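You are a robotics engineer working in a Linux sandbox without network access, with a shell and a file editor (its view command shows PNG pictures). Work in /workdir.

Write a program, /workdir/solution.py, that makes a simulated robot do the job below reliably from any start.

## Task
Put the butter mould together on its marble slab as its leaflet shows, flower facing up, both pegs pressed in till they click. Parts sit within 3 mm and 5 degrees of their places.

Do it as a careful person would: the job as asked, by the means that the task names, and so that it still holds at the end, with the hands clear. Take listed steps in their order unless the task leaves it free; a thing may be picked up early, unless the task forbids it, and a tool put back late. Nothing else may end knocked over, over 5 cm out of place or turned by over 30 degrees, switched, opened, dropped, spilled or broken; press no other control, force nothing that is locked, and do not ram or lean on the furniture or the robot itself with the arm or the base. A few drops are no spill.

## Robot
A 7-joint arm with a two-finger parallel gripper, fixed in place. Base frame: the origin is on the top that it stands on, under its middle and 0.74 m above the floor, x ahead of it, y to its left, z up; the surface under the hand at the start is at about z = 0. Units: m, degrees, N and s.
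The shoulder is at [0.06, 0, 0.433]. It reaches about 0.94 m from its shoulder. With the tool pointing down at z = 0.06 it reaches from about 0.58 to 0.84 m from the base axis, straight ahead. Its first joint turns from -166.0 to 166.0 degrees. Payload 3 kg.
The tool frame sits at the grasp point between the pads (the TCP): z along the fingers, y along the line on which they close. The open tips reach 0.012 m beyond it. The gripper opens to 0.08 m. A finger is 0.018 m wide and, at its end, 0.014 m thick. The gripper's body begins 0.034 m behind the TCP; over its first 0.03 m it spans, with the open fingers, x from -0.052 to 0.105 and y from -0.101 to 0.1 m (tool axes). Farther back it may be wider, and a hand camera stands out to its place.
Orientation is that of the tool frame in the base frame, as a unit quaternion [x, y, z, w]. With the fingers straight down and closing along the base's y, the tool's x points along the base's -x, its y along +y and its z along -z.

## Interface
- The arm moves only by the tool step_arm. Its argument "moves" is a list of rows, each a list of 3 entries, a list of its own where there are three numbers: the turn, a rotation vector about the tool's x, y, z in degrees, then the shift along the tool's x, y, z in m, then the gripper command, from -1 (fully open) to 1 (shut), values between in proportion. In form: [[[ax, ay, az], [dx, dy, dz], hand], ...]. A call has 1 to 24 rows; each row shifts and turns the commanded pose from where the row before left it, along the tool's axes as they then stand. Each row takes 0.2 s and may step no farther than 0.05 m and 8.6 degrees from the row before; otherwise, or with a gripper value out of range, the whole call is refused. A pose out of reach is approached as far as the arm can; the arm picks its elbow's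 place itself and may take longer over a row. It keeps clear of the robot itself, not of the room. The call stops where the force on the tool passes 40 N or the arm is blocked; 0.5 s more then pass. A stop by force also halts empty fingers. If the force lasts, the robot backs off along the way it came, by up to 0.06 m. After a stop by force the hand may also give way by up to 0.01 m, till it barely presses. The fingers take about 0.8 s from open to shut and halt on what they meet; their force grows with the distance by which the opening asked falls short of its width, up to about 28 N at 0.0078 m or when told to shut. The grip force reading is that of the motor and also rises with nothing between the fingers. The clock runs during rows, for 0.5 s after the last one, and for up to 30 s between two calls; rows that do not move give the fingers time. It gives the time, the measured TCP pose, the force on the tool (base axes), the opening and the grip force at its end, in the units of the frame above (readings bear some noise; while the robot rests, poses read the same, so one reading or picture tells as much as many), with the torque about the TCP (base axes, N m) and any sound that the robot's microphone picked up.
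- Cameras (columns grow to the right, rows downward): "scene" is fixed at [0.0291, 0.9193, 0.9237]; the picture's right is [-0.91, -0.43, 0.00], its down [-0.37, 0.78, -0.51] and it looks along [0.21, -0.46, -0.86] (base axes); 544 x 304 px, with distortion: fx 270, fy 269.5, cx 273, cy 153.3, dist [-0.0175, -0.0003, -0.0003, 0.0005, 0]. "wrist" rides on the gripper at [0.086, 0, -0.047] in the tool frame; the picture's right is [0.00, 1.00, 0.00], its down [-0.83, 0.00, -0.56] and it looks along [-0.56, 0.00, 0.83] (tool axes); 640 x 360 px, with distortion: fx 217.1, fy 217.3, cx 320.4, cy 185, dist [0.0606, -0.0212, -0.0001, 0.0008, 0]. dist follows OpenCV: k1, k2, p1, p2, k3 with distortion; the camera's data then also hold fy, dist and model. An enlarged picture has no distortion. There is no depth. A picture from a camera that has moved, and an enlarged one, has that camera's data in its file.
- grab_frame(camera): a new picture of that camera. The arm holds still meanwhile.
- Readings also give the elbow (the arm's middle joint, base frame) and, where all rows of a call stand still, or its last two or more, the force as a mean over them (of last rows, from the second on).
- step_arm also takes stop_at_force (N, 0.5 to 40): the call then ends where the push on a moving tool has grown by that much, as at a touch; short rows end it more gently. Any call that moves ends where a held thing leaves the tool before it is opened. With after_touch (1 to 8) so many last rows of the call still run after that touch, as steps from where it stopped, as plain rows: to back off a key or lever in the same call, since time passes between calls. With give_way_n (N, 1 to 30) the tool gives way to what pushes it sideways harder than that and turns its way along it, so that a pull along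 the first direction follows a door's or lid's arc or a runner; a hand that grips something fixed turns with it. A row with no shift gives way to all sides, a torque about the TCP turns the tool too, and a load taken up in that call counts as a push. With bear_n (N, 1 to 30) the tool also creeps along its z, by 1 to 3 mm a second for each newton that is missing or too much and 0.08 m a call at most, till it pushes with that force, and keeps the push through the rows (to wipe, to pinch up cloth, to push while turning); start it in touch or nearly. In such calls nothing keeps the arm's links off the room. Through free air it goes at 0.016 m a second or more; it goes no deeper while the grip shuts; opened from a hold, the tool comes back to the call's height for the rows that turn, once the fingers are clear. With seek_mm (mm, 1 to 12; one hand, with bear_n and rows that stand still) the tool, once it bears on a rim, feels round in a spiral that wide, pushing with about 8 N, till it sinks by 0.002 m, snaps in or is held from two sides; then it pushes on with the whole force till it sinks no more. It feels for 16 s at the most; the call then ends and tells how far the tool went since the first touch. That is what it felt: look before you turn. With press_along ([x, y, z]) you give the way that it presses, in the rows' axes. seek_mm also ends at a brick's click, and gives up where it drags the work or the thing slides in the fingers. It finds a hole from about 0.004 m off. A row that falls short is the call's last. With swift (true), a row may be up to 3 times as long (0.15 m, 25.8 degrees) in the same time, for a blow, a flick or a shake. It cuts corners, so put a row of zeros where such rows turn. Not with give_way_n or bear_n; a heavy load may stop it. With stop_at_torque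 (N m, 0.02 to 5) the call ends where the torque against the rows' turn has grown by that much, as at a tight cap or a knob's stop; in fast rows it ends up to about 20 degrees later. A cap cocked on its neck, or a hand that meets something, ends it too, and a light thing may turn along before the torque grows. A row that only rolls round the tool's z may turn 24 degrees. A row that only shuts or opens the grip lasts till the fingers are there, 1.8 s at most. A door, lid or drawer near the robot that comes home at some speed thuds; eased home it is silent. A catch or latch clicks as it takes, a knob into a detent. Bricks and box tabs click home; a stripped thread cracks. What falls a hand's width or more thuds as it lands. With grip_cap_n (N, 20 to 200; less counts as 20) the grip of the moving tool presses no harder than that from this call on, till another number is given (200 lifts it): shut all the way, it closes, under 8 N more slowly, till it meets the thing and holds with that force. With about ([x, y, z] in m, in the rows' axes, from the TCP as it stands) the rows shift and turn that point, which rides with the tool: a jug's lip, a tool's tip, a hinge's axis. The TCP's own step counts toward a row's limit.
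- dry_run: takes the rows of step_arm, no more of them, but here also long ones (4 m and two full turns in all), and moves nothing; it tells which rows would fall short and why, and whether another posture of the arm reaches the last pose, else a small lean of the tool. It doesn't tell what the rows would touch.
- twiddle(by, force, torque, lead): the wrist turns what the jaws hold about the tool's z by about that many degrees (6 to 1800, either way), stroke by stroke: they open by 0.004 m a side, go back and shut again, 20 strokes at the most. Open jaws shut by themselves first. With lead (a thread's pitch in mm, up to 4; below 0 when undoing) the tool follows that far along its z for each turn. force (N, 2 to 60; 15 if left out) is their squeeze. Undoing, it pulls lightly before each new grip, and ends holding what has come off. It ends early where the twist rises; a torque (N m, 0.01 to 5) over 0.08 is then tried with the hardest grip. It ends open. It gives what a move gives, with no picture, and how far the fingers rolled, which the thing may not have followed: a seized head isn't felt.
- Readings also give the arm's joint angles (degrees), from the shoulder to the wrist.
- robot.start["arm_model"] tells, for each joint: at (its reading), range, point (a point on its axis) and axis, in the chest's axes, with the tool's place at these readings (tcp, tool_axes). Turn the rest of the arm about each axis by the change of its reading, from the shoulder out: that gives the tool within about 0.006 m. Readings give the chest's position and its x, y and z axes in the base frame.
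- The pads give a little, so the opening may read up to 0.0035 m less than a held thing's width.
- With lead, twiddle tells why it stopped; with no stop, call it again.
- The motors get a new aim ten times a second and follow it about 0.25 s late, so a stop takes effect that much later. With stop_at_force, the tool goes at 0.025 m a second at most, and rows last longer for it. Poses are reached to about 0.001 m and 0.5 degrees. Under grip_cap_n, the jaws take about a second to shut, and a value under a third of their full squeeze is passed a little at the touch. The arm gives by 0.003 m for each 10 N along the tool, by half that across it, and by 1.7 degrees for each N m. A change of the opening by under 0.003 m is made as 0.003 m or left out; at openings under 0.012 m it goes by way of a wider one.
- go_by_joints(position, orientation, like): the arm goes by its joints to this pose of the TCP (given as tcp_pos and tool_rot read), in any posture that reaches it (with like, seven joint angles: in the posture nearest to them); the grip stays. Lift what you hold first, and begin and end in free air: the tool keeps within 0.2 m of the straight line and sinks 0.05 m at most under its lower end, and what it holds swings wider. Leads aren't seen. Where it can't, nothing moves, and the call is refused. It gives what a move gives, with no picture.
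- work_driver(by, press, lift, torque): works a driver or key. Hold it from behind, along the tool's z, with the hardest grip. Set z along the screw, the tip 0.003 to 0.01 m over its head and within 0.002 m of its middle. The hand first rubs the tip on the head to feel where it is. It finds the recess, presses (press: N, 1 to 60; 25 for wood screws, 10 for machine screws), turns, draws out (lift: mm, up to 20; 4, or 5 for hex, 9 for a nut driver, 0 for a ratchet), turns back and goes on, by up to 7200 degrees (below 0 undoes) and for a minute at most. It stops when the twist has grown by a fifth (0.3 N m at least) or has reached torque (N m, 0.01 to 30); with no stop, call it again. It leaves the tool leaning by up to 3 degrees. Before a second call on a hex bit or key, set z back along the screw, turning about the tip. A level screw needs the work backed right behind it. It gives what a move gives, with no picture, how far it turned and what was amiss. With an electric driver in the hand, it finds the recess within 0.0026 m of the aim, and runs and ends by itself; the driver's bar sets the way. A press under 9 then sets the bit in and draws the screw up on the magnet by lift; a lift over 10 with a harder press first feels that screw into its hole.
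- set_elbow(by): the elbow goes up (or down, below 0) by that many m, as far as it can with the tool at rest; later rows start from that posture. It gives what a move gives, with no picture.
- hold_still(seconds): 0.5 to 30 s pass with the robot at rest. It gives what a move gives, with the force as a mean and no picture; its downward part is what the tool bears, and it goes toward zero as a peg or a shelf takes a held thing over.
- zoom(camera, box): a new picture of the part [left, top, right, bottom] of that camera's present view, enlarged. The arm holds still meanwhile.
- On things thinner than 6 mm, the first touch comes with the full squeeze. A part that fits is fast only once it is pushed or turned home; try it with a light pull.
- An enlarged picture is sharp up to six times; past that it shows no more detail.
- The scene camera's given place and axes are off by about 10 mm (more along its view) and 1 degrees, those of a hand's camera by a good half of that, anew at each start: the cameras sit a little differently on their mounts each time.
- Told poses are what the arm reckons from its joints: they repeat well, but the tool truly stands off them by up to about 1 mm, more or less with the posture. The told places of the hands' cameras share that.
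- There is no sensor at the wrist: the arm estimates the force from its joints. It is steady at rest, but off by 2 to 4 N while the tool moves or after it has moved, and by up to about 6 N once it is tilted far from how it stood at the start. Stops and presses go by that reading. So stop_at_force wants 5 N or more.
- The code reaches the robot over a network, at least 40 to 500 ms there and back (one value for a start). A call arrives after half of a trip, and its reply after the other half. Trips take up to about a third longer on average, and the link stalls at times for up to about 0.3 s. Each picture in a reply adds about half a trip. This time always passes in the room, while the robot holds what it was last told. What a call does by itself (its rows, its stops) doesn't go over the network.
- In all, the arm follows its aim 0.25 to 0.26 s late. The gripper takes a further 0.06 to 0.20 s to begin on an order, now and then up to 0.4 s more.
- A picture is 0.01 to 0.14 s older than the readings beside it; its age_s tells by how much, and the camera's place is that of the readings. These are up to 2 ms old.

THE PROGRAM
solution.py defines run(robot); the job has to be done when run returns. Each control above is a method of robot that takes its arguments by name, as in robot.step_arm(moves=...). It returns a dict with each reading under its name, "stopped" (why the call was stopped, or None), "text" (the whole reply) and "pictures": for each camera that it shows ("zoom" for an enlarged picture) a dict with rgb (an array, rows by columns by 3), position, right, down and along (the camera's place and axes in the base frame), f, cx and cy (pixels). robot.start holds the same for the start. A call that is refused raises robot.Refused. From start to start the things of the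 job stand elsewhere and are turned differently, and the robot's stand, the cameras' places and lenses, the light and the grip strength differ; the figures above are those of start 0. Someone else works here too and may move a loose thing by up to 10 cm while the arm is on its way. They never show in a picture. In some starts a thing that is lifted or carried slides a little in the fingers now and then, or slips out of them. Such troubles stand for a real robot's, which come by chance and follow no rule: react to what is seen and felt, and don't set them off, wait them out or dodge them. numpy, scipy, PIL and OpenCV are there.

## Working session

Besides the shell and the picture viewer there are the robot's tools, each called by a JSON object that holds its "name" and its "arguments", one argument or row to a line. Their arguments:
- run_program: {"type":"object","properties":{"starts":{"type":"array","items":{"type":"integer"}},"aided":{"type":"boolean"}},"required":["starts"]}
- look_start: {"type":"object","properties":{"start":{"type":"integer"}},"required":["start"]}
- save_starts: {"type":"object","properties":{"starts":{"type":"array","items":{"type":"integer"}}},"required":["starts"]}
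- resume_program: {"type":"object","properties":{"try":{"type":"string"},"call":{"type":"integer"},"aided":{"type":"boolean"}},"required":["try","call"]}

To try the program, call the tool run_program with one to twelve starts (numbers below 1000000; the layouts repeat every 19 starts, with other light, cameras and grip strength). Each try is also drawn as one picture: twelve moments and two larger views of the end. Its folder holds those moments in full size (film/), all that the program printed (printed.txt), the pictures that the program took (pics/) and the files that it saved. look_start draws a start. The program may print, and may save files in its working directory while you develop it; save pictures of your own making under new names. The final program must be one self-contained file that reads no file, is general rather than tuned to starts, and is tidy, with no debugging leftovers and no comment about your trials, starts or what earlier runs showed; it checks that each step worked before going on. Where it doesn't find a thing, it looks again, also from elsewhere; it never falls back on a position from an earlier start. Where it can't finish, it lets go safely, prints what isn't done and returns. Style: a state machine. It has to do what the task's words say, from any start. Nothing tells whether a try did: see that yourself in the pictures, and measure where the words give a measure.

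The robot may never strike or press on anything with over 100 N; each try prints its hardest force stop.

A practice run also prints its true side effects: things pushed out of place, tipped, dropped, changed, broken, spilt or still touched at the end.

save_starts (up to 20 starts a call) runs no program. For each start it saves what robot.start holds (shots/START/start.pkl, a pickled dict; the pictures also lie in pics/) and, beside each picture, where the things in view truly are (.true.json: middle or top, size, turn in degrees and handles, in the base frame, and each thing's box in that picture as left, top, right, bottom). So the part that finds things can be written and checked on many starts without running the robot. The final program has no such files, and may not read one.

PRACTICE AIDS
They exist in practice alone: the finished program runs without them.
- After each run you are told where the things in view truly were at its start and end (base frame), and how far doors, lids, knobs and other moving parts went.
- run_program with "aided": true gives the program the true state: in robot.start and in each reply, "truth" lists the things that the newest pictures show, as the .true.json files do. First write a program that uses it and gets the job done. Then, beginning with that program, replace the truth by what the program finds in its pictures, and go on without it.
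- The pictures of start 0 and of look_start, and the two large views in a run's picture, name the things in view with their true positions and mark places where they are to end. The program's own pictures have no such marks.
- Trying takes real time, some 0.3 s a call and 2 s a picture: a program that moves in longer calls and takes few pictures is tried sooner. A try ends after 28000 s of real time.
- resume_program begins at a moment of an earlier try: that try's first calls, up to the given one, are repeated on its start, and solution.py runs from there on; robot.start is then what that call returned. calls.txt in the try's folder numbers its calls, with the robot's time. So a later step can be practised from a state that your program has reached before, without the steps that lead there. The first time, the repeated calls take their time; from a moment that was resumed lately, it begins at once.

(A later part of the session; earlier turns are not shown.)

```bash
cd /workdir && sed -n 1,330p src/h_job.py
```

```text
# ------------------------------------------------------------------------------------------ job

MOST_SETBACKS = 30
SEEN = .5
PLACE_TOLERANCE = np.array([3., 5.])


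class Job:
    """The state machine. Each state is a method that returns the next state."""

    def __init__(self, robot):
        self.robot, self.arm, self.eye, self.scene = robot, Arm(robot), Eye(), Scene()
        self.random = np.random.default_rng(0)
        self.wide = View(robot.start['pictures']['wrist'], fingers(self.arm.opening), self.eye)
        self.views, self.leads, self.shunned = [], [], []
        self.transfer, self.calibrated, self.setbacks, self.sweeps, self.tries = None, False, 0, 0, 0

    def run(self):
        state = self.survey
        while state and self.setbacks < MOST_SETBACKS:
            try:
                state = state()
            except (Trouble, self.robot.Refused) as trouble:
                print(f'{state.__name__}: {trouble}')
                self.setbacks += 1
                state = self.recover(trouble)
        self.wind_up()

    def recover(self, trouble):
        """The state that gets the job going again."""
        if isinstance(trouble, SlabLost) or not self.calibrated:
            return self.survey
        if self.transfer and not isinstance(trouble, Slipped):
            self.shunned.append((self.transfer.goal if self.arm.loaded else self.transfer.part).pose @ self.transfer.hold)
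        if isinstance(trouble, Upset):
            self.leads = [self.arm.pose[:3, 3]]
            at_mould = self.scene.filled and np.linalg.norm((self.leads[0] - self.scene.slab.centre)[:2]) < 180
            return self.inspect if at_mould else self.choose
        return self.inspect if isinstance(trouble, Stuck) else self.choose

    def wind_up(self):
        """Sets down what may still be in the fingers, takes the hand clear and tells what is not done."""
        arm = self.arm
        if arm.loaded:
            with suppress(Trouble, self.robot.Refused):
                part = self.held[0]
                goals = rest_goals(self.scene, part, part.shape.stances)
                self.transfer = plan_transfer(part, goals, [], self.scene.obstacles(), [], self.transfer) or self.transfer
                if not self.transfer.goal.place:
                    self.go(self.above_goal(30))
        with suppress(Trouble, self.robot.Refused):
            if arm.loaded:
                arm.feel_to(shift(z=-arm.pose[2, 3]) @ arm.pose, 7)
                self.let_go()
            arm.move(shift(z=max(0, 240 - arm.aim[2, 3])) @ arm.aim)
        for place in self.scene.empty:
            print(f'not done: a {place.shape.name} is not in its place')
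        for place in self.scene.unpressed:
            print(f'not done: a {place.shape.name} is not pressed home')

    # ------------------------------------------------------------------------- moving and looking

    @property
    def held(self):
        """The part in the fingers, as a list of one or none."""
        return [Thing(self.transfer.part.shape, self.arm.pose @ inverse(self.transfer.hold))] if self.arm.loaded else []

    def with_held(self, boxes):
        """Some boxes of the tool together with those of the part that it holds."""
        return sum((part.boxes.moved(inverse(self.arm.pose)) for part in self.held), boxes)

    @property
    def hand(self):
        return self.with_held(hand_boxes(self.arm.opening))

    def go(self, tool, *ways):
        """Rises till the hand is clear, goes over by the joints and comes down to the end of the first way from a pose.

        The arm then stands so that it can go straight to that pose, and on by any of the ways.
        """
        arm, hand, obstacles = self.arm, self.hand, self.scene.obstacles()
        stations, cost = posture(tool, ways)
        if np.isinf(cost):
            raise NoWay('a pose is out of reach')
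        goal, last = (shift(*ways[0]) @ tool, stations[1]) if ways else (tool, stations[0])
        for room in (MARGIN, MARGIN, 2 * MARGIN, 3 * MARGIN):
            with suppress(NoWay):
                arm.move(lifted(arm.aim, arm.joints, hand, obstacles, room)[0])
            with suppress(NoWay):
                for joints in route(arm.joints, lifted(goal, last, hand, obstacles, room)[1], hand, obstacles, self.random):
                    arm.take_posture(joints)
                return arm.move(goal)
        raise NoWay('there is no clear way for the arm')

    def picture(self, points=None, show_held=False):
        """A picture of the hand's camera at rest, enlarged round some points if they are given."""
        time.sleep(.35)
        if points is None:
            picture = self.robot.grab_frame(camera='wrist')['pictures']['wrist']
        else:
            picture = self.robot.zoom(camera='wrist', box=self.wide.box_round(points, self.arm.pose))['pictures']['zoom']
        in_the_way = fingers(self.arm.opening)
        view = View(picture, in_the_way if show_held else self.with_held(in_the_way), self.eye)
        self.arm.pose = view.tool
        return view

    def look_from(self, poses, points=None):
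        views = []
        for pose in poses:
            with suppress(NoWay):
                self.go(pose)
                views.append(self.picture(points))
        if not views:
            raise NoWay('there is no place to look from')
        return views

    def look_round(self, spot, radius, distances):
        """Enlarged pictures of the surroundings of a spot, from several sides."""
        rim = np.array([spot + radius * towards(angle) for angle in range(0, 360, 30)])
        return self.look_from(viewpoints(spot, distances, self.arm.joints, self.hand, self.scene.obstacles(), self.random), rim)

    def sweep(self):
        """Wide pictures from high over the table, from other places each time."""
        self.sweeps += 1
        angles = np.arange(-84, 85, 28) + 14 * (self.sweeps % 3 - 1)
        stops = zip(angles, itertools.cycle([(380, 30), (540, 25)][::(-1) ** self.sweeps]))
        poses = [hand_pose(SHOULDER * (1, 1, 0) + reach * towards(angle) + 400 * Z, angle, pitch) for angle, (reach, pitch) in stops]
        self.views = self.look_from(poses[::-1] if azimuth(self.arm.pose[:3, 3]) > 0 else poses)

    # ------------------------------------------------------------------------------------ finding

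    def survey(self):
        """Looks over the whole table for the slab."""
        self.sweep()
        self.scene.find_slab(self.views)
        return self.inspect if self.calibrated else self.calibrate

    def calibrate(self):
        """Learns from the slab how the camera truly sits, and maps the table."""
        scene, slab = self.scene, self.scene.slab
        near = self.look_round(slab.centre, 150, (440, 440, 440))
        self.eye.mount = np.eye(4)
        self.eye.mount, slab.pose = first_mount(slab, near, [])
        if self.eye.calibrate(slab, near, [], (4, 2.5)) > SEEN * .7:
            scene.find_fixtures(self.views + near)
            scene.map_table(self.views)
            near += self.look_round(slab.centre, 130, (280, 280, 200))
            self.calibrated = self.eye.calibrate(slab, near + self.views, scene.around(), (3, 2, 1.5)) > SEEN
        if not self.calibrated:
            raise SlabLost('the slab does not fit its pictures')
        self.leads = scene.wood_spots(self.views)
        return self.search

    def search(self):
        """Looks closely at the next place that may hold missing parts."""
        scene = self.scene
        if not self.leads:
            self.setbacks += 4
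            self.sweep()
            scene.find_fixtures(self.views)
            self.leads = scene.wood_spots(self.views)
        if not self.leads:
            raise Trouble(f'no {scene.missing[0].name} was found')
        spot = self.leads.pop(0) * (1, 1, 0) + 40 * Z
        scene.find_parts(self.look_round(spot, 190, (360, 360, 360)), spot, thorough=self.setbacks > 0)
        if not scene.missing:
            self.leads = []
        return self.search if scene.missing and (self.leads or self.sweeps < 2) else self.choose

    # ------------------------------------------------------------------------------------- taking

    def candidates(self):
        """The parts of which one has to be moved next: what lies on the slab, else those of the present step."""
        scene = self.scene
        return self.held or scene.uncovered(scene.litter or [part for part in scene.loose if part.shape is scene.empty[0].shape])

    def goals_for(self, part):
        """A part goes to the mould if it is its turn and nothing lies in the way there; else it is put aside."""
        scene = self.scene
        if part.shape is scene.empty[0].shape and all(other is part for other in scene.litter):
            return seat_goals(scene, scene.next_places)
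        return rest_goals(scene, part, part.shape.stances)

    def plan(self, parts, aside=()):
        """The easiest transfer of one of these parts, as if some others were not there. None if there is no way."""
        scene, plans, held = self.scene, [], self.transfer if self.arm.loaded else None
        for regrip, part in itertools.product((False, True), parts):
            goals = self.goals_for(part)
            if goals and not (regrip and (not goals[0].place or any(plan.cost < 8 for plan in plans))):
                rests = rest_goals(scene, part, part.shape.stances if regrip else [])
                plans += filter(None, [plan_transfer(part, goals, rests, scene.obstacles(part, *aside), self.shunned, held)])
        return min(plans, key=lambda plan: plan.cost, default=None)

    def choose(self):
        """Plans how to bring a part to its place for the next step of the leaflet."""
        scene, loaded = self.scene, self.arm.loaded
        if scene.unpressed and not loaded:
            return self.press
        if not scene.empty:
            return self.inspect
        if not loaded and (self.leads or not self.candidates()):
            return self.search
        transfer, self.tries = self.plan(self.candidates()), 0
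        if not transfer and not loaded:
            return self.make_room
        if not transfer:
            self.setbacks += 4
            raise NoWay(f'there is no way to bring the {self.transfer.part.shape.name} to its place')
        self.transfer = transfer
        return self.bring if loaded else self.approach

    def make_room(self):
        """For a part that cannot be taken, plans to put a neighbour aside or to drag the part to a better place."""
        scene, parts = self.scene, self.candidates()
        self.setbacks += 1
        for count, part in itertools.product(range(4), parts):
            aside = sorted(scene.loose, key=lambda other: np.linalg.norm(other.centre - part.centre))[1:1 + count]
            drag = plan_drag(part, self.goals_for(part), scene.obstacles(part, *aside), self.shunned)
            if drag and not aside:
                self.transfer = drag
                return self.approach
            if aside and (drag or self.plan([part], aside)):
                self.transfer = self.plan(aside[-1:]) or self.plan(aside)
                if self.transfer:
                    return self.approach
        self.setbacks += 3
        self.leads, self.transfer = [part.centre for part in parts], None
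        raise NoWay(f'there is no way to take the {parts[0].shape.name}')

    def approach(self):
        """Goes up to the part and checks that it still stands as it did."""
        scene, transfer, part = self.scene, self.transfer, self.transfer.part
        tool = part.pose @ transfer.hold
        self.arm.set_jaws(transfer.width + TAKING_SPARE)
        if transfer.width:
            self.go(tool, *ways_off(tool, 50)[::-1])
        else:
            self.go(tool, 40 * Z, (transfer.goal.pose - part.pose)[:3, 3])
        views = [self.picture(carry(part.pose, 1.2 * part.shape.corners - .2 * part.shape.centre))]
        found, fit = examine(part, views, scene.things(part), np.array([4, 4, 1, 1, 1, 3]))
        found = settled(found, views, scene.things(part))
        if fit.support < SEEN or max(misfit(part.shape, found.pose, part.pose)) > 6:
            scene.loose.remove(part)
            self.leads.insert(0, part.centre)
            raise Trouble(f'the {part.shape.name} is not where it was')
        part.pose = found.pose
        return self.grip if transfer.width else self.drag

    def drag(self):
        """Bears on the part with the shut fingertips and draws it along."""
        arm, transfer, part = self.arm, self.transfer, self.transfer.part
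        tool = part.pose @ transfer.hold
        self.leads = [transfer.goal.pose[:3, 3]]
        arm.set_jaws(0)
        arm.move(shift(z=15) @ tool)
        arm.feel_to(shift(z=-5) @ tool, 6, 2)
        arm.aim = arm.pose
        arm.follow([shift(*(transfer.goal.pose - part.pose)[:2, 3]) @ arm.aim], 5, bear_n=9, press_along=(-arm.aim[2, :3]).tolist())
        arm.move(shift(z=40) @ arm.pose)
        return self.search

    def grip(self):
        arm, transfer = self.arm, self.transfer
        part, tool = transfer.part, transfer.part.pose @ transfer.hold
        arm.move(tool @ shift(z=-STAND_OFF))
        if not arm.reaches(tool):
            raise NoWay(f'the {part.shape.name} is out of reach')
        if arm.feel_to(tool, 9, 5) < 3:
            arm.set_jaws(0)
            arm.loaded = abs(arm.opening + .6 - transfer.width) < 3.5
        if not arm.loaded:
            arm.set_jaws(transfer.width + TAKING_SPARE)
            arm.move(tool @ shift(z=-STAND_OFF), 15)
            self.leads = [part.centre]
            raise Trouble(f'the fingers did not close squarely on the {part.shape.name}')
        self.scene.loose.remove(part)
        return self.bring

    # ------------------------------------------------------------------------------------ placing

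    def above_goal(self, height):
        """The pose of the tool that holds the part so high over its goal."""
        return shift(z=height) @ self.transfer.goal.pose @ self.transfer.hold

    def bring(self):
        goal = self.transfer.goal
        self.go(self.above_goal(0), *ways_off(self.above_goal(0), goal.hover + 15))
        if not self.arm.reaches(self.above_goal(0)):
            raise NoWay(f'the place for the {self.transfer.part.shape.name} is out of reach')
        return self.align if goal.place else self.put_down

    def measure(self):
        """Finds how the part sits in the fingers and where the mould stands."""
        scene, transfer, part = self.scene, self.transfer, self.held[0]
        both = np.concatenate([carry(pose, part.shape.corners) for pose in (part.pose, scene.in_place(transfer.goal.place).pose)])
        views = [self.picture(None, True), self.picture(both, True)]
        part, turn = self.held[0], 4 if part.shape is PLUNGER else .7
        for doubt in ((3, 1, 3, .7, 4, turn), (9, 1, 9, 1.5, 12, turn)):
            in_hand = locate([part], views, scene.things(), self.arm.pose, np.array(doubt))
            if in_hand.support > SEEN + .1:
                break
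        if in_hand.support < SEEN * .7:
            raise Trouble(f'the {part.shape.name} cannot be made out in the fingers')
        part.pose = in_hand.motion @ part.pose
        if part.shape is PEG:
            part = leaned(part, self.picture(part.pose[None, :3, 3], True))
        transfer.hold = inverse(part.pose) @ self.arm.pose
        mould = locate(scene.mould(), views, [part, *scene.around()], shift(*scene.slab.centre), np.array([2, 2, 1.5, .2, .2, 1]))
        if mould.support < SEEN:
            raise Stuck('the mould does not look as it should')
        scene.slab.pose, transfer.goal.pose = mould.motion @ scene.slab.pose, mould.motion @ transfer.goal.pose
        return in_hand.support, mould.support

    def align(self):
        """Brings the part right over its place, by looking at both."""
        arm, transfer = self.arm, self.transfer
        for _ in range(5):
            before = transfer.hold
            self.measure()
            if max(apart(before, transfer.hold)) > 7:
                self.setbacks += 1
                return self.choose
            over = self.above_goal(transfer.goal.hover - 4)
            if np.linalg.norm((over - arm.pose)[:3, 3] * (1, 1, .3)) < 1.2 and apart(arm.pose, over)[1] < .8:
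                break
            arm.feel_to(over, 9, 5)
        return self.insert
```

```bash
cd /workdir && sed -n '331,$p' src/h_job.py
```

```text
    def insert(self):
        """Lowers the part into its place. A peg needs a firm push once it is in its hole."""
        arm, goal = self.arm, self.transfer.goal
        if goal.place.shape is PEG:
            entered = arm.feel_to(self.above_goal(goal.hover - 25), 8) < 4 and arm.feel_to(self.above_goal(-2), 30) < 20
        else:
            beyond, slack = (0, 1) if goal.drop else (1.5, 4)
            end = self.above_goal(-beyond)
            entered = arm.feel_to(end, 9) < slack or not arm.stopped
            if not entered:
                arm.aim = arm.pose
                entered = arm.feel_to(shift(z=end[2, 3] - arm.pose[2, 3]) @ arm.pose, 9) < slack or not arm.stopped
        if entered:
            return self.release
        arm.follow([self.above_goal(goal.hover)], 10)
        self.tries += 1
        if self.tries < 3:
            return self.align
        raise Stuck(f'the {goal.place.shape.name} does not go into its place')

    def let_go(self):
        arm = self.arm
        arm.loaded = False
        arm.set_jaws(self.transfer.width + LEAVING_SPARE)
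        with suppress(NoWay):
            arm.follow([arm.aim @ shift(z=-STAND_OFF)], 12)

    def put_down(self):
        """Sets the part on the table, to be taken anew."""
        self.arm.feel_to(self.above_goal(-10), 7)
        self.scene.loose += self.held
        self.let_go()
        return self.choose

    def release(self):
        place = self.transfer.goal.place
        self.let_go()
        self.scene.filled.append(place)
        if place.shape is PEG:
            self.scene.unpressed.append(place)
            return self.press
        return self.verify

    def press(self):
        """Presses a peg in with the shut fingertips till it clicks."""
        arm, scene, place = self.arm, self.scene, self.scene.unpressed[0]
        arm.set_jaws(0)
        tool = fingertips_on(carry(scene.in_place(place).pose, PEG.size * Z), scene.obstacles())
        if tool is None:
            self.setbacks += 4
            raise Stuck('the fingertips cannot get to the peg')
        self.go(tool, 32 * Z)
        clicks = arm.clicks
        for aside in (0 * X, *(1.5 * towards(angle) for angle in (0, 180, 90, 270))):
            arm.feel_to(shift(*aside - 15 * Z) @ tool, 36, 2)
            print('press', arm.clicks - clicks, (arm.pose - tool)[:3, 3])
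            if arm.clicks > clicks or arm.pose[2, 3] < tool[2, 3] + 2.5:
                scene.unpressed.remove(place)
            arm.follow([shift(z=35) @ tool], 15)
            if place not in scene.unpressed:
                return self.choose
        self.setbacks += 3
        raise Stuck('the peg does not click')

    # ----------------------------------------------------------------------------------- checking

    def astray(self, place, views):
        """The part of a place as the pictures show it, if they show that it is not in that place."""
        scene, raised = self.scene, place in self.scene.unpressed
        part, others = scene.in_place(place), scene.mould(place) + scene.around()
        _, in_place = examine(part, views, others, np.array([1, 1, .5, .5, .5, 1]), refine)
        found, fit = examine(part, views, others, np.array([2, 2, 5 if raised else 2, 1.5, 1.5, 2]))
        found.pose[2, 3] += max(0, part.centre[2] - found.centre[2])
        off = np.array(misfit(part.shape, found.pose, part.pose))
        print('check', part.shape.name, (inverse(part.pose) @ found.pose)[:3, 3].round(1), round(off[1], 1), round(fit.support, 2), round(fit.evidence), round(in_place.evidence))
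        if fit.support < SEEN:
            return found if fit.evidence < -5 else None
        shifted = (off > PLACE_TOLERANCE + (20 * raised, 0)).any() and fit.evidence > 1.1 * in_place.evidence + 5
        return found if shifted else None

    def verify(self):
        """Checks from where the hand is that the part has stayed in its place."""
        place = self.transfer.goal.place
        view = self.picture(carry(self.scene.in_place(place).pose, 1.2 * place.shape.corners - .2 * place.shape.centre))
        return self.inspect if self.astray(place, [view]) else self.choose

    def inspect(self):
        """Checks from several sides where the slab is, and that all that was put on it is in its place."""
        scene = self.scene
        views = self.look_round(scene.slab.centre + 40 * Z, 140, (280, 280, 280))
        slab, fit = examine(scene.slab, views, scene.mould()[1:] + scene.around(), np.array([4, 4, 1, .2, .2, 2]))
        if fit.support < SEEN:
            raise SlabLost('the slab is not where it was')
        scene.slab = slab
        for place in scene.filled[::-1]:
            part = None if scene.locked(place) else self.astray(place, views)
            if part:
                print(f'inspect: a {place.shape.name} is not in its place')
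                self.setbacks += 2
                scene.vacate(place)
                if part.support > SEEN + .2:
                    scene.loose.append(part)
                else:
                    self.leads = [slab.centre]
                break
        return self.choose if scene.empty or scene.unpressed else None


def run(robot):
    Job(robot).run()
```

```bash
cd /workdir && cat src/d_vision.py src/d_vision_find.py
```

```text
# ------------------------------------------------------------------------------------- pictures

def ramp(values, low, high):
    return np.clip((values - low) / (high - low), 0, 1)


def sampled(image, pixels, method=cv2.INTER_LINEAR):
    """The values of an image at an array of pixel positions."""
    flat = pixels.reshape(-1, 2).astype(np.float32)
    rows = np.concatenate([flat, np.zeros((-len(flat) % 1000 or 1000, 2), np.float32)]).reshape(-1, 1000, 2)
    values = cv2.remap(image, rows, None, method, borderMode=cv2.BORDER_REPLICATE)
    return values.reshape(-1, *image.shape[2:])[:len(flat)].reshape(pixels.shape[:-1] + image.shape[2:])


def hidden(points, lens, bodies):
    """Which points are hidden from the lens by convex bodies, given as stacks of planes."""
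    covered = np.zeros(len(points), bool)
    for planes in bodies:
        at_point = np.moveaxis(planes[..., :3] @ points.T, -1, 0) + planes[..., 3] + .08
        at_lens = planes[..., :3] @ lens + planes[..., 3] + .08
        crossing = at_point / np.where(at_point == at_lens, 1e-9, at_point - at_lens)
        enters = np.where(at_point > 0, np.where(at_lens < 0, crossing, 1), 0).max(-1)
        leaves = np.where(at_lens > 0, np.where(at_point < 0, crossing, 0), 1).min(-1)
        covered |= (enters < leaves).any(1)
    return covered


HUES = {'wood': (-58, 50), 'green': (-148, 28), 'blue': (122, 38)}


class Eye:
    """What is learnt about the hand's camera: where it truly sits in its told frame, and its colour cast."""

    def __init__(self):
        self.mount, self.cast = np.eye(4), np.zeros(3, np.float32)

    def calibrate(self, slab, views, others, reaches):
        """Fits the mount together with the slab's pose, and takes the marble as white; tells how well it fits."""
        fit = refine([slab], views, others, shift(*slab.centre), np.array([6, 6, .4, .05, .05, 3]), reaches=reaches, calibrate=True)
        slab.pose, self.mount = fit.motion @ slab.pose, self.mount @ fit.mount
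        rim = carry(slab.pose, grid(np.linspace(-100, 100, 30), both_ways(48, 58), [24]))
        colours = np.concatenate([sampled(view.image, view.project(rim))[view.shows(view.project(rim))] for view in views])
        light = np.log(colours[colours.max(1) <= max(240, np.quantile(colours.max(1), .1))] + 6)
        self.cast = np.median(light - light[:, 1:2], 0).astype(np.float32)
        return fit.support


class View:
    """A picture of the hand's camera; some boxes that ride with the tool are in its way."""

    def __init__(self, picture, in_the_way, eye):
        self.image = cv2.GaussianBlur(picture['rgb'].astype(np.float32), (0, 0), .7)
        self.told, self.eye = camera_pose(picture), eye
        self.tool = self.told @ inverse(CAMERA_IN_TOOL)
        self.focal = np.array([picture['f'], picture.get('fy', picture['f'])])
        self.middle = np.array([picture['cx'], picture['cy']])
        self.distortion = picture.get('dist', np.zeros(5))
        self.size = np.array(self.image.shape[1::-1])
        self.hand = Boxes(self.tool @ in_the_way.poses, in_the_way.halves + 1.5 * X)
        self.spreads = {}

    @property
    def camera(self):
        return self.told @ self.eye.mount

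    def project(self, points):
        """The pixel positions of points; those outside the field of view land far off the picture."""
        local = carry(inverse(self.camera), points)
        x, y = np.moveaxis(local[..., :2] / np.maximum(local[..., 2:], 1e-3), -1, 0)
        k1, k2, p1, p2, k3 = self.distortion
        r = np.minimum(x * x + y * y, 3.3)
        radial = 1 + r * (k1 + r * (k2 + r * k3))
        bent = np.stack([x * radial + 2 * p1 * x * y + p2 * (r + 2 * x * x),
                         y * radial + 2 * p2 * x * y + p1 * (r + 2 * y * y)], -1)
        return np.where(r[..., None] < 3.3, self.focal * bent + self.middle, -1e4)

    def shows(self, pixels, border=3):
        return ((pixels >= border) & (pixels < self.size - 1 - border)).all(-1)

    def box_round(self, points, tool):
        """The part of such a picture that would show these points with the tool at another pose."""
        pixels = np.clip(self.project(carry(self.tool @ inverse(tool), points)), 0, self.size)
        half = self.size / 2 * np.clip((np.ptp(pixels, axis=0) / self.size).max() + .04, 1 / 6, 1)
        middle = np.clip((pixels.min(0) + pixels.max(0)) / 2, half, self.size - half)
        return [int(edge) for edge in (*(middle - half), *(middle + half))]

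    def sharpness(self, point):
        """Pixels for each mm at a point."""
        return self.focal[0] / np.linalg.norm(point - self.camera[:3, 3])

    def colour(self, kind):
        """How well each pixel fits a kind of surface, from 0 to 1, and how far that can be trusted."""
        light = np.log(self.image + 6) - self.eye.cast
        red, blue = light[..., 0] - light[..., 1], light[..., 2] - light[..., 1]
        chroma, hue = np.hypot(red, blue), np.degrees(np.arctan2(blue, red))
        fits = {name: ramp(chroma, .06, .13) * ramp(np.abs(wrapped(hue - middle)), width + 6, width - 6)
                for name, (middle, width) in HUES.items()}
        fits['white'] = ramp(chroma, .22, .15) * ramp(light[..., 1], 3.4, 3.8)
        glare = ramp(chroma, .14, .08) * ramp(self.image.max(2), 190, 220)
        masked = np.maximum(glare, fits['wood'] * (kind in ('white', 'blue')))
        return fits[kind], self.unblocked * (1 - .9 * masked * (1 - fits[kind]))

    @cached_property
    def unblocked(self):
        """Which pixels are free of the hand."""
        free = np.ones(self.image.shape[:2], np.float32)
        for pose, half in zip(self.hand.poses, self.hand.halves):
            pixels = self.project(carry(pose, (half + 1) * grid(*[np.linspace(-1, 1, 5)] * 3)))
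            pixels = pixels[pixels[:, 0] > -1e4].astype(np.int32)
            if len(pixels):
                cv2.fillConvexPoly(free, cv2.convexHull(pixels), 0)
        return free

    @cached_property
    def gradients(self):
        scale = 1 / 8 / (self.image.mean(2, keepdims=True) + 25)
        return np.concatenate([cv2.Sobel(self.image, -1, *order) * scale for order in ((1, 0), (0, 1))], 2)

    def spread_edges(self, radius):
        """Maps of how near an edge is, for eight directions."""
        radius = min((1, 2, 3, 5, 8), key=lambda step: abs(step - radius))
        if radius not in self.spreads:
            maps = []
            for x, y, _ in map(towards, np.arange(8) * 22.5):
                across, along = (np.linalg.norm(a * self.gradients[..., :3] + b * self.gradients[..., 3:], axis=2)
                                 for a, b in ((x, y), (-y, x)))
                strength = np.maximum(0, across - 2 * along - .008)
                strength = cv2.dilate(strength / (strength + .03), np.ones((radius | 1,) * 2))
                maps.append(cv2.GaussianBlur(strength, (0, 0), .6 * radius))
            self.spreads[radius] = (255 * np.array(maps)).astype(np.uint8)
        return self.spreads[radius]

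    def outline(self, things, others, spacing):
        """Points on the edges of these things that the picture shows, and the edges' normals in it."""
        lens, points, normals = self.camera[:3, 3], [], []
        for thing in things:
            shape, own_lens = thing.shape, carry(inverse(thing.pose), lens)
            facing = np.einsum('nkj,nj->nk', shape.normals, unit(own_lens - shape.points))
            index = np.flatnonzero(np.where(shape.sharp, facing.max(1) > .03, facing.prod(1) < 0))
            here = carry(thing.pose, shape.points[index])
            pixels = self.project(here)
            step = self.project(here + shape.pitch * shape.along[index] @ thing.pose[:3, :3].T) - pixels
            keep = np.flatnonzero(self.shows(pixels, 5) & (shape.rank[index] * spacing < np.linalg.norm(step, axis=1)))
            keep = keep[~hidden(shape.points[index[keep]], own_lens, (planes[None] for planes in shape.planes))]
            blockers = sum((other.boxes for other in (*things, *others) if other is not thing), self.hand + STAND)
            keep = keep[~hidden(here[keep], lens, [blockers.planes()])]
            points.append(here[keep])
            normals.append(unit(step[keep, ::-1] * (-1, 1)))
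        return np.concatenate(points), np.concatenate(normals)

    def nearest_edges(self, pixels, normals, reach):
        """How far along its normal each pixel is from a fitting edge, and that edge's contrast."""
        steps = np.arange(-math.ceil(reach) - 1, math.ceil(reach) + 1.1, .5)
        tangents = normals[:, ::-1] * (-1, 1)
        places = (pixels[:, None, None] + steps[:, None, None] * normals[:, None, None]
                  + np.array([-2., 0, 2])[:, None] * tangents[:, None, None])
        profiles = sampled(self.image, places, cv2.INTER_CUBIC).mean(2)
        contrast = np.linalg.norm(profiles[:, 3:-1] - profiles[:, 1:-3], axis=2) / (profiles[:, 2:-2].mean(2) + 25)
        light = np.maximum(profiles, 0) ** 1.5
        slope = np.linalg.norm(light[:, 2:] - light[:, :-2], axis=2)
        before, at, after, steps = slope[:, :-2], slope[:, 1:-1], slope[:, 2:], steps[2:-2]
        merit = (at > before) * (at >= after) * (contrast > .012) * np.sqrt(contrast) * np.exp(-1.4 * (steps / reach) ** 2)
        best = np.arange(len(pixels)), merit.argmax(1)
        nudge = .25 * (before - after)[best] / np.minimum((before - 2 * at + after)[best], -1e-9)
        found = merit[best] > 0
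        return np.where(found, steps[best[1]] + nudge, 0), found * contrast[best]


# ------------------------------------------------------------------------------ fitting of poses

def twisted(twists):
    """The poses for rows of a shift and a rotation vector."""
    poses = np.tile(np.eye(4), np.shape(twists)[:-1] + (1, 1))
    poses[..., :3, :3] = Rotation.from_rotvec(twists[..., 3:], degrees=True).as_matrix()
    poses[..., :3, 3] = twists[..., :3]
    return poses


def twist_slopes(frame, points, slopes):
    """How a twist in a frame changes values that grow by these slopes as the points move."""
    local = slopes @ frame[:3, :3]
    return np.hstack([local, np.radians(np.cross(carry(inverse(frame), points), local))])


@dataclass
class Fit:
    """The motion that makes things fit the pictures, and how well they then fit."""
    motion: np.ndarray
    support: float
    evidence: float
    doubt: np.ndarray
    mount: np.ndarray


MOUNT_DOUBT = np.array([8, 8, 12, 1, 1, 1.])
VIEW_DOUBT = np.array([.4, .4, .4, .06, .06, .06])


def refine(things, views, others, frame, doubt, motion=np.eye(4), reaches=(4, 2.5, 1.5), calibrate=False):
    """Draws the edges of things, as one rigid body, onto the edges in the pictures.

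    The unknowns are twists: one of the things in the given frame, one of the camera on its mount
    and a small one for the told place of each picture.
    """
    start = inverse(frame) @ motion @ frame
    state = np.concatenate([start[:3, 3], turn_of(start), np.zeros(6 + 6 * len(views))])
    one_place = all(apart(view.told, views[0].told)[0] < 1 for view in views)
    prior = (np.concatenate([doubt, MOUNT_DOUBT * calibrate, *[VIEW_DOUBT * (not one_place)] * len(views)]) + 1e-3) ** -2
    for reach in reaches:
        motion = frame @ twisted(state[:6]) @ inverse(frame)
        moved = [Thing(thing.shape, motion @ thing.pose) for thing in things]
        slopes, misses, contrasts = [], [], []
        for i, view in enumerate(views):
            own = slice(12 + 6 * i, 18 + 6 * i)
            points, normals = view.outline(moved, others, 5)
            seen = carry(view.camera @ inverse(twisted(state[6:12] + state[own])) @ inverse(view.camera), points)
            pixels = view.project(seen)
            miss, contrast = view.nearest_edges(pixels, normals, reach)
            slope = np.stack([((view.project(seen + .01 * axis) - pixels) * normals).sum(1) for axis in (X, Y, Z)], 1) * 100
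            rows = np.zeros((len(points), len(state)))
            rows[:, :6] = twist_slopes(placed(frame, (motion @ frame)[:3, 3]), points, slope)
            rows[:, 6:12] = rows[:, own] = -twist_slopes(view.camera, points, slope)
            slopes.append(rows), misses.append(miss), contrasts.append(contrast)
        slopes, misses, contrasts = map(np.concatenate, (slopes, misses, contrasts))
        step = np.zeros(len(state))
        for width in np.geomspace(.6 * reach, max(.5, .25 * reach), 5):
            weights = np.sqrt(ramp(contrasts, 0, .08)) / (1 + ((slopes @ step - misses) / width) ** 2) ** 2 / 1.5
            normal = slopes.T @ (slopes * weights[:, None]) + np.diag(prior)
            step = np.linalg.solve(normal, slopes.T @ (weights * misses) - prior * state)
        state += step
    hits = ramp(contrasts, .012, .03) * ramp(np.abs(slopes @ step - misses), 1.2, .6)
    return Fit(frame @ twisted(state[:6]) @ inverse(frame), hits.sum() / (len(hits) + 5), (hits - .45).sum(),
               np.sqrt(np.diag(np.linalg.inv(normal))[:6]), twisted(state[6:12]))


def search(things, views, others, frame, doubt, count=3):
    """The most promising motions of things within twice the doubt about their pose."""
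    centre = things[0].centre
    lever = np.array([1, 1, 1, *[math.radians(things[0].shape.size.max() / 3)] * 3])
    outlines = []
    for view in views:
        points, normals = view.outline(things, others, 4)
        choice = spaced(np.arange(len(points)), 360 // len(views))
        directions = np.round(np.degrees(np.arctan2(*normals[choice].T[::-1])) / 22.5).astype(int) % 8
        outlines.append((view, points[choice], directions))
    random = np.random.default_rng(0)
    twists, spread = np.zeros((1, 6)), 2 * doubt
    for number in (1500, 100, 40):
        twists = (twists[:, None] + random.uniform(-1, 1, (number, 6)) * spread * (np.arange(number) > 0)[:, None]).reshape(-1, 6)
        grain = np.sort(spread * lever)[-3:].mean() * 1.6 / number ** (1 / 3)
        motions = frame @ twisted(twists) @ inverse(frame)
        scores = -.003 * ((twists / doubt) ** 2).sum(1)
        for view, points, directions in outlines:
            pixels = view.project(points @ motions[:, :3, :3].transpose(0, 2, 1) + motions[:, None, :3, 3])
            columns, rows = np.moveaxis(np.clip(pixels.round(), 0, view.size - 1).astype(int), -1, 0)
            near = view.spread_edges(grain * view.sharpness(centre))[directions, rows, columns] * view.shows(pixels)
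            scores += near.sum(1) / 255 / max(30, sum(len(outline[1]) for outline in outlines))
        best = []
        while len(best) < 8 and scores.max() > -1:
            best.append(twists[scores.argmax()])
            scores[np.linalg.norm((twists - best[-1]) * lever, axis=1) < max(2., 1.5 * grain)] = -1
        twists, spread = np.array(best), spread / 3.5
    return frame @ twisted(twists[:count]) @ inverse(frame)


def locate(things, views, others, frame, doubt):
    """The best fit of things whose pose is known only roughly."""
    starts = [np.eye(4), *search(things, views, others, frame, doubt)]
    return max((refine(things, views, others, frame, doubt, start) for start in starts), key=lambda fit: fit.evidence)


def first_mount(slab, views, others):
    """A first estimate of the camera's mount and the slab's pose, from the slab's place in each picture alone."""
    frame, doubt = shift(*slab.centre), np.array([12, 12, 7, .6, .6, 3])
    fits = [locate([slab], [view], others, frame, doubt) for view in views]
    marks = carry(slab.pose, grid((-100, 100), (-60, 60), [24]))
    seen = [carry(inverse(view.camera) @ fit.motion, marks) for view, fit in zip(views, fits)]

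    def motion(state):
        return frame @ shift(*state[:2], -slab.pose[2, 3]) @ spin(state[2] * Z) @ inverse(frame)

    def misses(state):
        return np.concatenate([state[3:] / MOUNT_DOUBT] + [
            fit.support ** 2 * (carry(view.camera @ twisted(state[3:]), own) - carry(motion(state), marks)).ravel()
            for view, fit, own in zip(views, fits, seen)])

    state = least_squares(misses, np.zeros(9), loss='soft_l1').x
    return twisted(state[3:]), motion(state) @ slab.pose


# ---------------------------------------------------------------------------- finding of things

class Hull:
    """A grid of the cells of space that have a given colour in all pictures that show them."""

    def __init__(self, views, colour, low, high, cell):
        self.low, self.cell = np.array(low, float), cell
        self.points = np.stack(np.meshgrid(*(np.arange(a, b, cell) for a, b in zip(low, high)), indexing='ij'), -1)
        agreeing, self.seeing = np.zeros((2,) + self.points.shape[:3], np.float32)
        for view in views:
            pixels = view.project(self.points)
            fits, trust = view.colour(colour)
            weight = sampled(trust, pixels) * view.shows(pixels, 0)
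            agreeing += weight * sampled(cv2.dilate(fits, np.ones((3, 3))), pixels)
            self.seeing += weight
        self.share = agreeing / (self.seeing + 1e-3)
        self.filled = ramp(self.share, .55, .95) * ramp(self.seeing, .5, 1.5)

    def holds(self, thing):
        """The share of a thing that lies in filled cells."""
        cells = np.round((carry(thing.pose, thing.shape.core) - self.low) / self.cell).astype(int)
        return self.filled[tuple(np.clip(cells, 0, np.array(self.filled.shape) - 1).T)].mean()

    def remove(self, thing, margin=3.):
        near = np.linalg.norm(self.points - thing.centre, axis=-1) < np.linalg.norm(thing.shape.size) + margin
        near &= self.filled > 0
        self.filled[near] *= thing.shape.depth(carry(inverse(thing.pose), self.points[near])) > margin

    def guesses(self, shape, rests, count):
        """The likeliest poses of a shape that rests in one of the given ways."""
        margin = int(np.linalg.norm(shape.size) * .8 / self.cell) + 5
        filled = np.pad(self.filled, margin)
        strides = np.array(filled.strides) // filled.itemsize
        scores, poses = [], []
        for rest in rests:
            level = int(np.clip((carry(rest, shape.centre)[2] - self.low[2]) / self.cell, 0, self.filled.shape[2] - 1))
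            cells = np.argwhere(cv2.dilate(self.filled[..., level], np.ones((3, 3))) > .5)
            index = (np.column_stack([cells, np.zeros(len(cells), int)]) + margin) @ strides
            upright = abs(rest[2, 2]) > .99
            heights = carry(rest, shape.rind)[:, 2]
            rind = shape.rind[(heights > 0) & (heights < self.points[..., 2].max() + self.cell)][:140]
            for yaw in range(0, 360 if not upright or shape is LEAFLET else 1 if shape.round else 180, 6):
                pose = spin(yaw * Z) @ rest
                inside, outside = (
                    filled.ravel()[index[:, None] + np.round((carry(pose, points) - self.low * Z) / self.cell).astype(int) @ strides].mean(1)
                    for points in (shape.core, rind))
                score = inside ** 2 - .7 * outside
                for i in np.argsort(-score)[:60]:
                    scores.append(score[i])
                    poses.append(shift(*self.low[:2] + self.cell * cells[i]) @ pose)
        scores, poses, chosen = np.array(scores), np.array(poses), []
        while len(chosen) < count and scores.max(initial=0) > .1:
            chosen.append(poses[scores.argmax()])
            distance, angle = misfit(shape, poses, chosen[-1])
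            scores[(distance < 2 * rough_doubt(shape)[0]) & (angle < 13)] = 0
        return chosen


def rough_doubt(shape):
    """The doubt about the pose of a thing that has only been guessed."""
    return np.array([*[5 + shape.size.max() / 25] * 2, *((3, 2.5, 2.5) if shape.pinches else (1, .2, .2)), 5])


def misfit(shape, poses, other):
    """How far poses of a shape are from another, as a distance and an angle, allowing for its symmetry."""
    steps = inverse(other) @ poses
    distance = np.linalg.norm(steps[..., :3, :3] @ shape.centre + steps[..., :3, 3] - shape.centre, axis=-1)
    cosine = (np.einsum('...ij,kji->...k', steps[..., :3, :3], shape.symmetries[:, :3, :3]).max(-1) - 1) / 2
    return distance, np.degrees(np.arccos(np.clip(steps[..., 2, 2] if shape.round else cosine, -1, 1)))


def showing(views, thing, count=4):
    """The pictures that show a part best; for a big thing, all of them."""
    if not thing.shape.pinches:
        return views
    points = carry(thing.pose, thing.shape.core)
    worth = np.array([view.shows(view.project(points)).mean() ** 2 * view.sharpness(thing.centre) for view in views])
    return [views[i] for i in np.argsort(-worth)[:count] if worth[i] >= .25 * worth.max()]


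def examine(thing, views, others, doubt, fitter=locate):
    """A thing at the pose that fits the pictures best, and that fit."""
    fit = fitter([thing], showing(views, thing), others, shift(*thing.centre), doubt)
    return Thing(thing.shape, fit.motion @ thing.pose, fit.support), fit


def settled(thing, views, others):
    """The best fit among the ways in which a thing may fill the same box: as found, level or, given several sides, askew."""
    shape, middle = thing.shape, shift(z=thing.shape.size[2] / 2)
    halves = [middle @ spin(180 * axis) @ inverse(middle) for axis in (X, Y, Z)]
    poses = [thing.pose] + [thing.pose @ half for half in halves if misfit(shape, half, np.eye(4))[1] > 90]
    for pose in list(poses):
        lean = spin(swing(pose[:3, 2], Z))
        if 1 < slant(pose[:3, 2]) < 10:
            poses.append(shift(*thing.centre) @ lean @ shift(*-thing.centre) @ pose)
    fits = [examine(Thing(shape, pose), views, others, rough_doubt(shape), refine) for pose in poses]
    best, fit = max(fits, key=lambda found: found[1].evidence + 6 * found[0].pose[2, 2])
    if len(views) > 1:
        askew, other = examine(best, views, others, np.array([3, 3, 4, 12, 12, 3.]))
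        if other.evidence > max(fit.evidence + 12, fit.evidence * 1.1):
            return askew
    return best


def leaned(peg, view):
    """A held peg, leaned between the pads so that its tip lies where the shaft's colour ends in a picture."""
    scale, (top, tip) = view.sharpness(peg.pose[:3, 3]), view.project(carry(peg.pose, [55 * Z, 0 * Z]))
    along = unit(tip - top)
    steps = np.arange(0, np.linalg.norm(tip - top) + 25 * scale, .25)
    colours = sampled(view.image, top + steps[:, None, None] * along + grid((-scale, 0, scale)) * along[::-1] * (-1, 1)).mean(1)
    light = np.log(colours + 12)
    change = light[20:] - light[:-20]
    brighter = change.mean(1)
    strength = np.linalg.norm(change - brighter[:, None], axis=1) + .12 * np.abs(brighter)
    first = np.argmax((strength[:-2] > min(.12, .6 * strength.max())) & (strength[:-2] >= strength[2:]))
    leans = view.tool @ twisted(np.arange(-20, 20, .05)[:, None] * np.eye(6)[4]) @ inverse(view.tool) @ peg.pose
    ends = ((view.project(carry(leans, PEG.corners[PEG.corners[:, 2] < 2])) - top) @ along).max(1)
    return Thing(PEG, leans[np.abs(ends - steps[first + 11]).argmin()])


def overlap(thing, others):
    """The share of a thing that lies within others."""
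    core = carry(thing.pose, thing.shape.core)
    return sum((other.shape.depth(carry(inverse(other.pose), core)) < -1.5).mean() for other in others)


def recognise(wanted, hull, views, known, rests):
    """Things of the wanted shapes that a hull suggests and that the edges in the pictures bear out."""
    wanted, found = list(wanted), []
    while wanted:
        missing = len(wanted)
        fits = [examine(Thing(shape, pose @ spin(turn * Z)), views, known + found, rough_doubt(shape))
                for shape in dict.fromkeys(wanted) for pose in hull.guesses(shape, rests(shape), 4 + 2 * wanted.count(shape))
                for turn in ((0, 180) if len(shape.symmetries) == 1 else (0,))]
        for thing, fit in sorted(fits, key=lambda pair: -pair[1].evidence):
            if DEBUG: print('      ', thing.shape.name, DEBUG(thing.pose), '%.2f %.0f hold %.2f' % (fit.support, fit.evidence, hull.holds(thing)))
            support, share = (.6, .6) if thing.shape.pinches else (.5, .3)
            if thing.shape in wanted and fit.support > support and hull.holds(thing) > share and overlap(thing, known + found) < .2:
                wanted.remove(thing.shape)
                found.append(thing)
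                hull.remove(thing)
        if len(wanted) == missing:
            break
    return found
DEBUG = None
```

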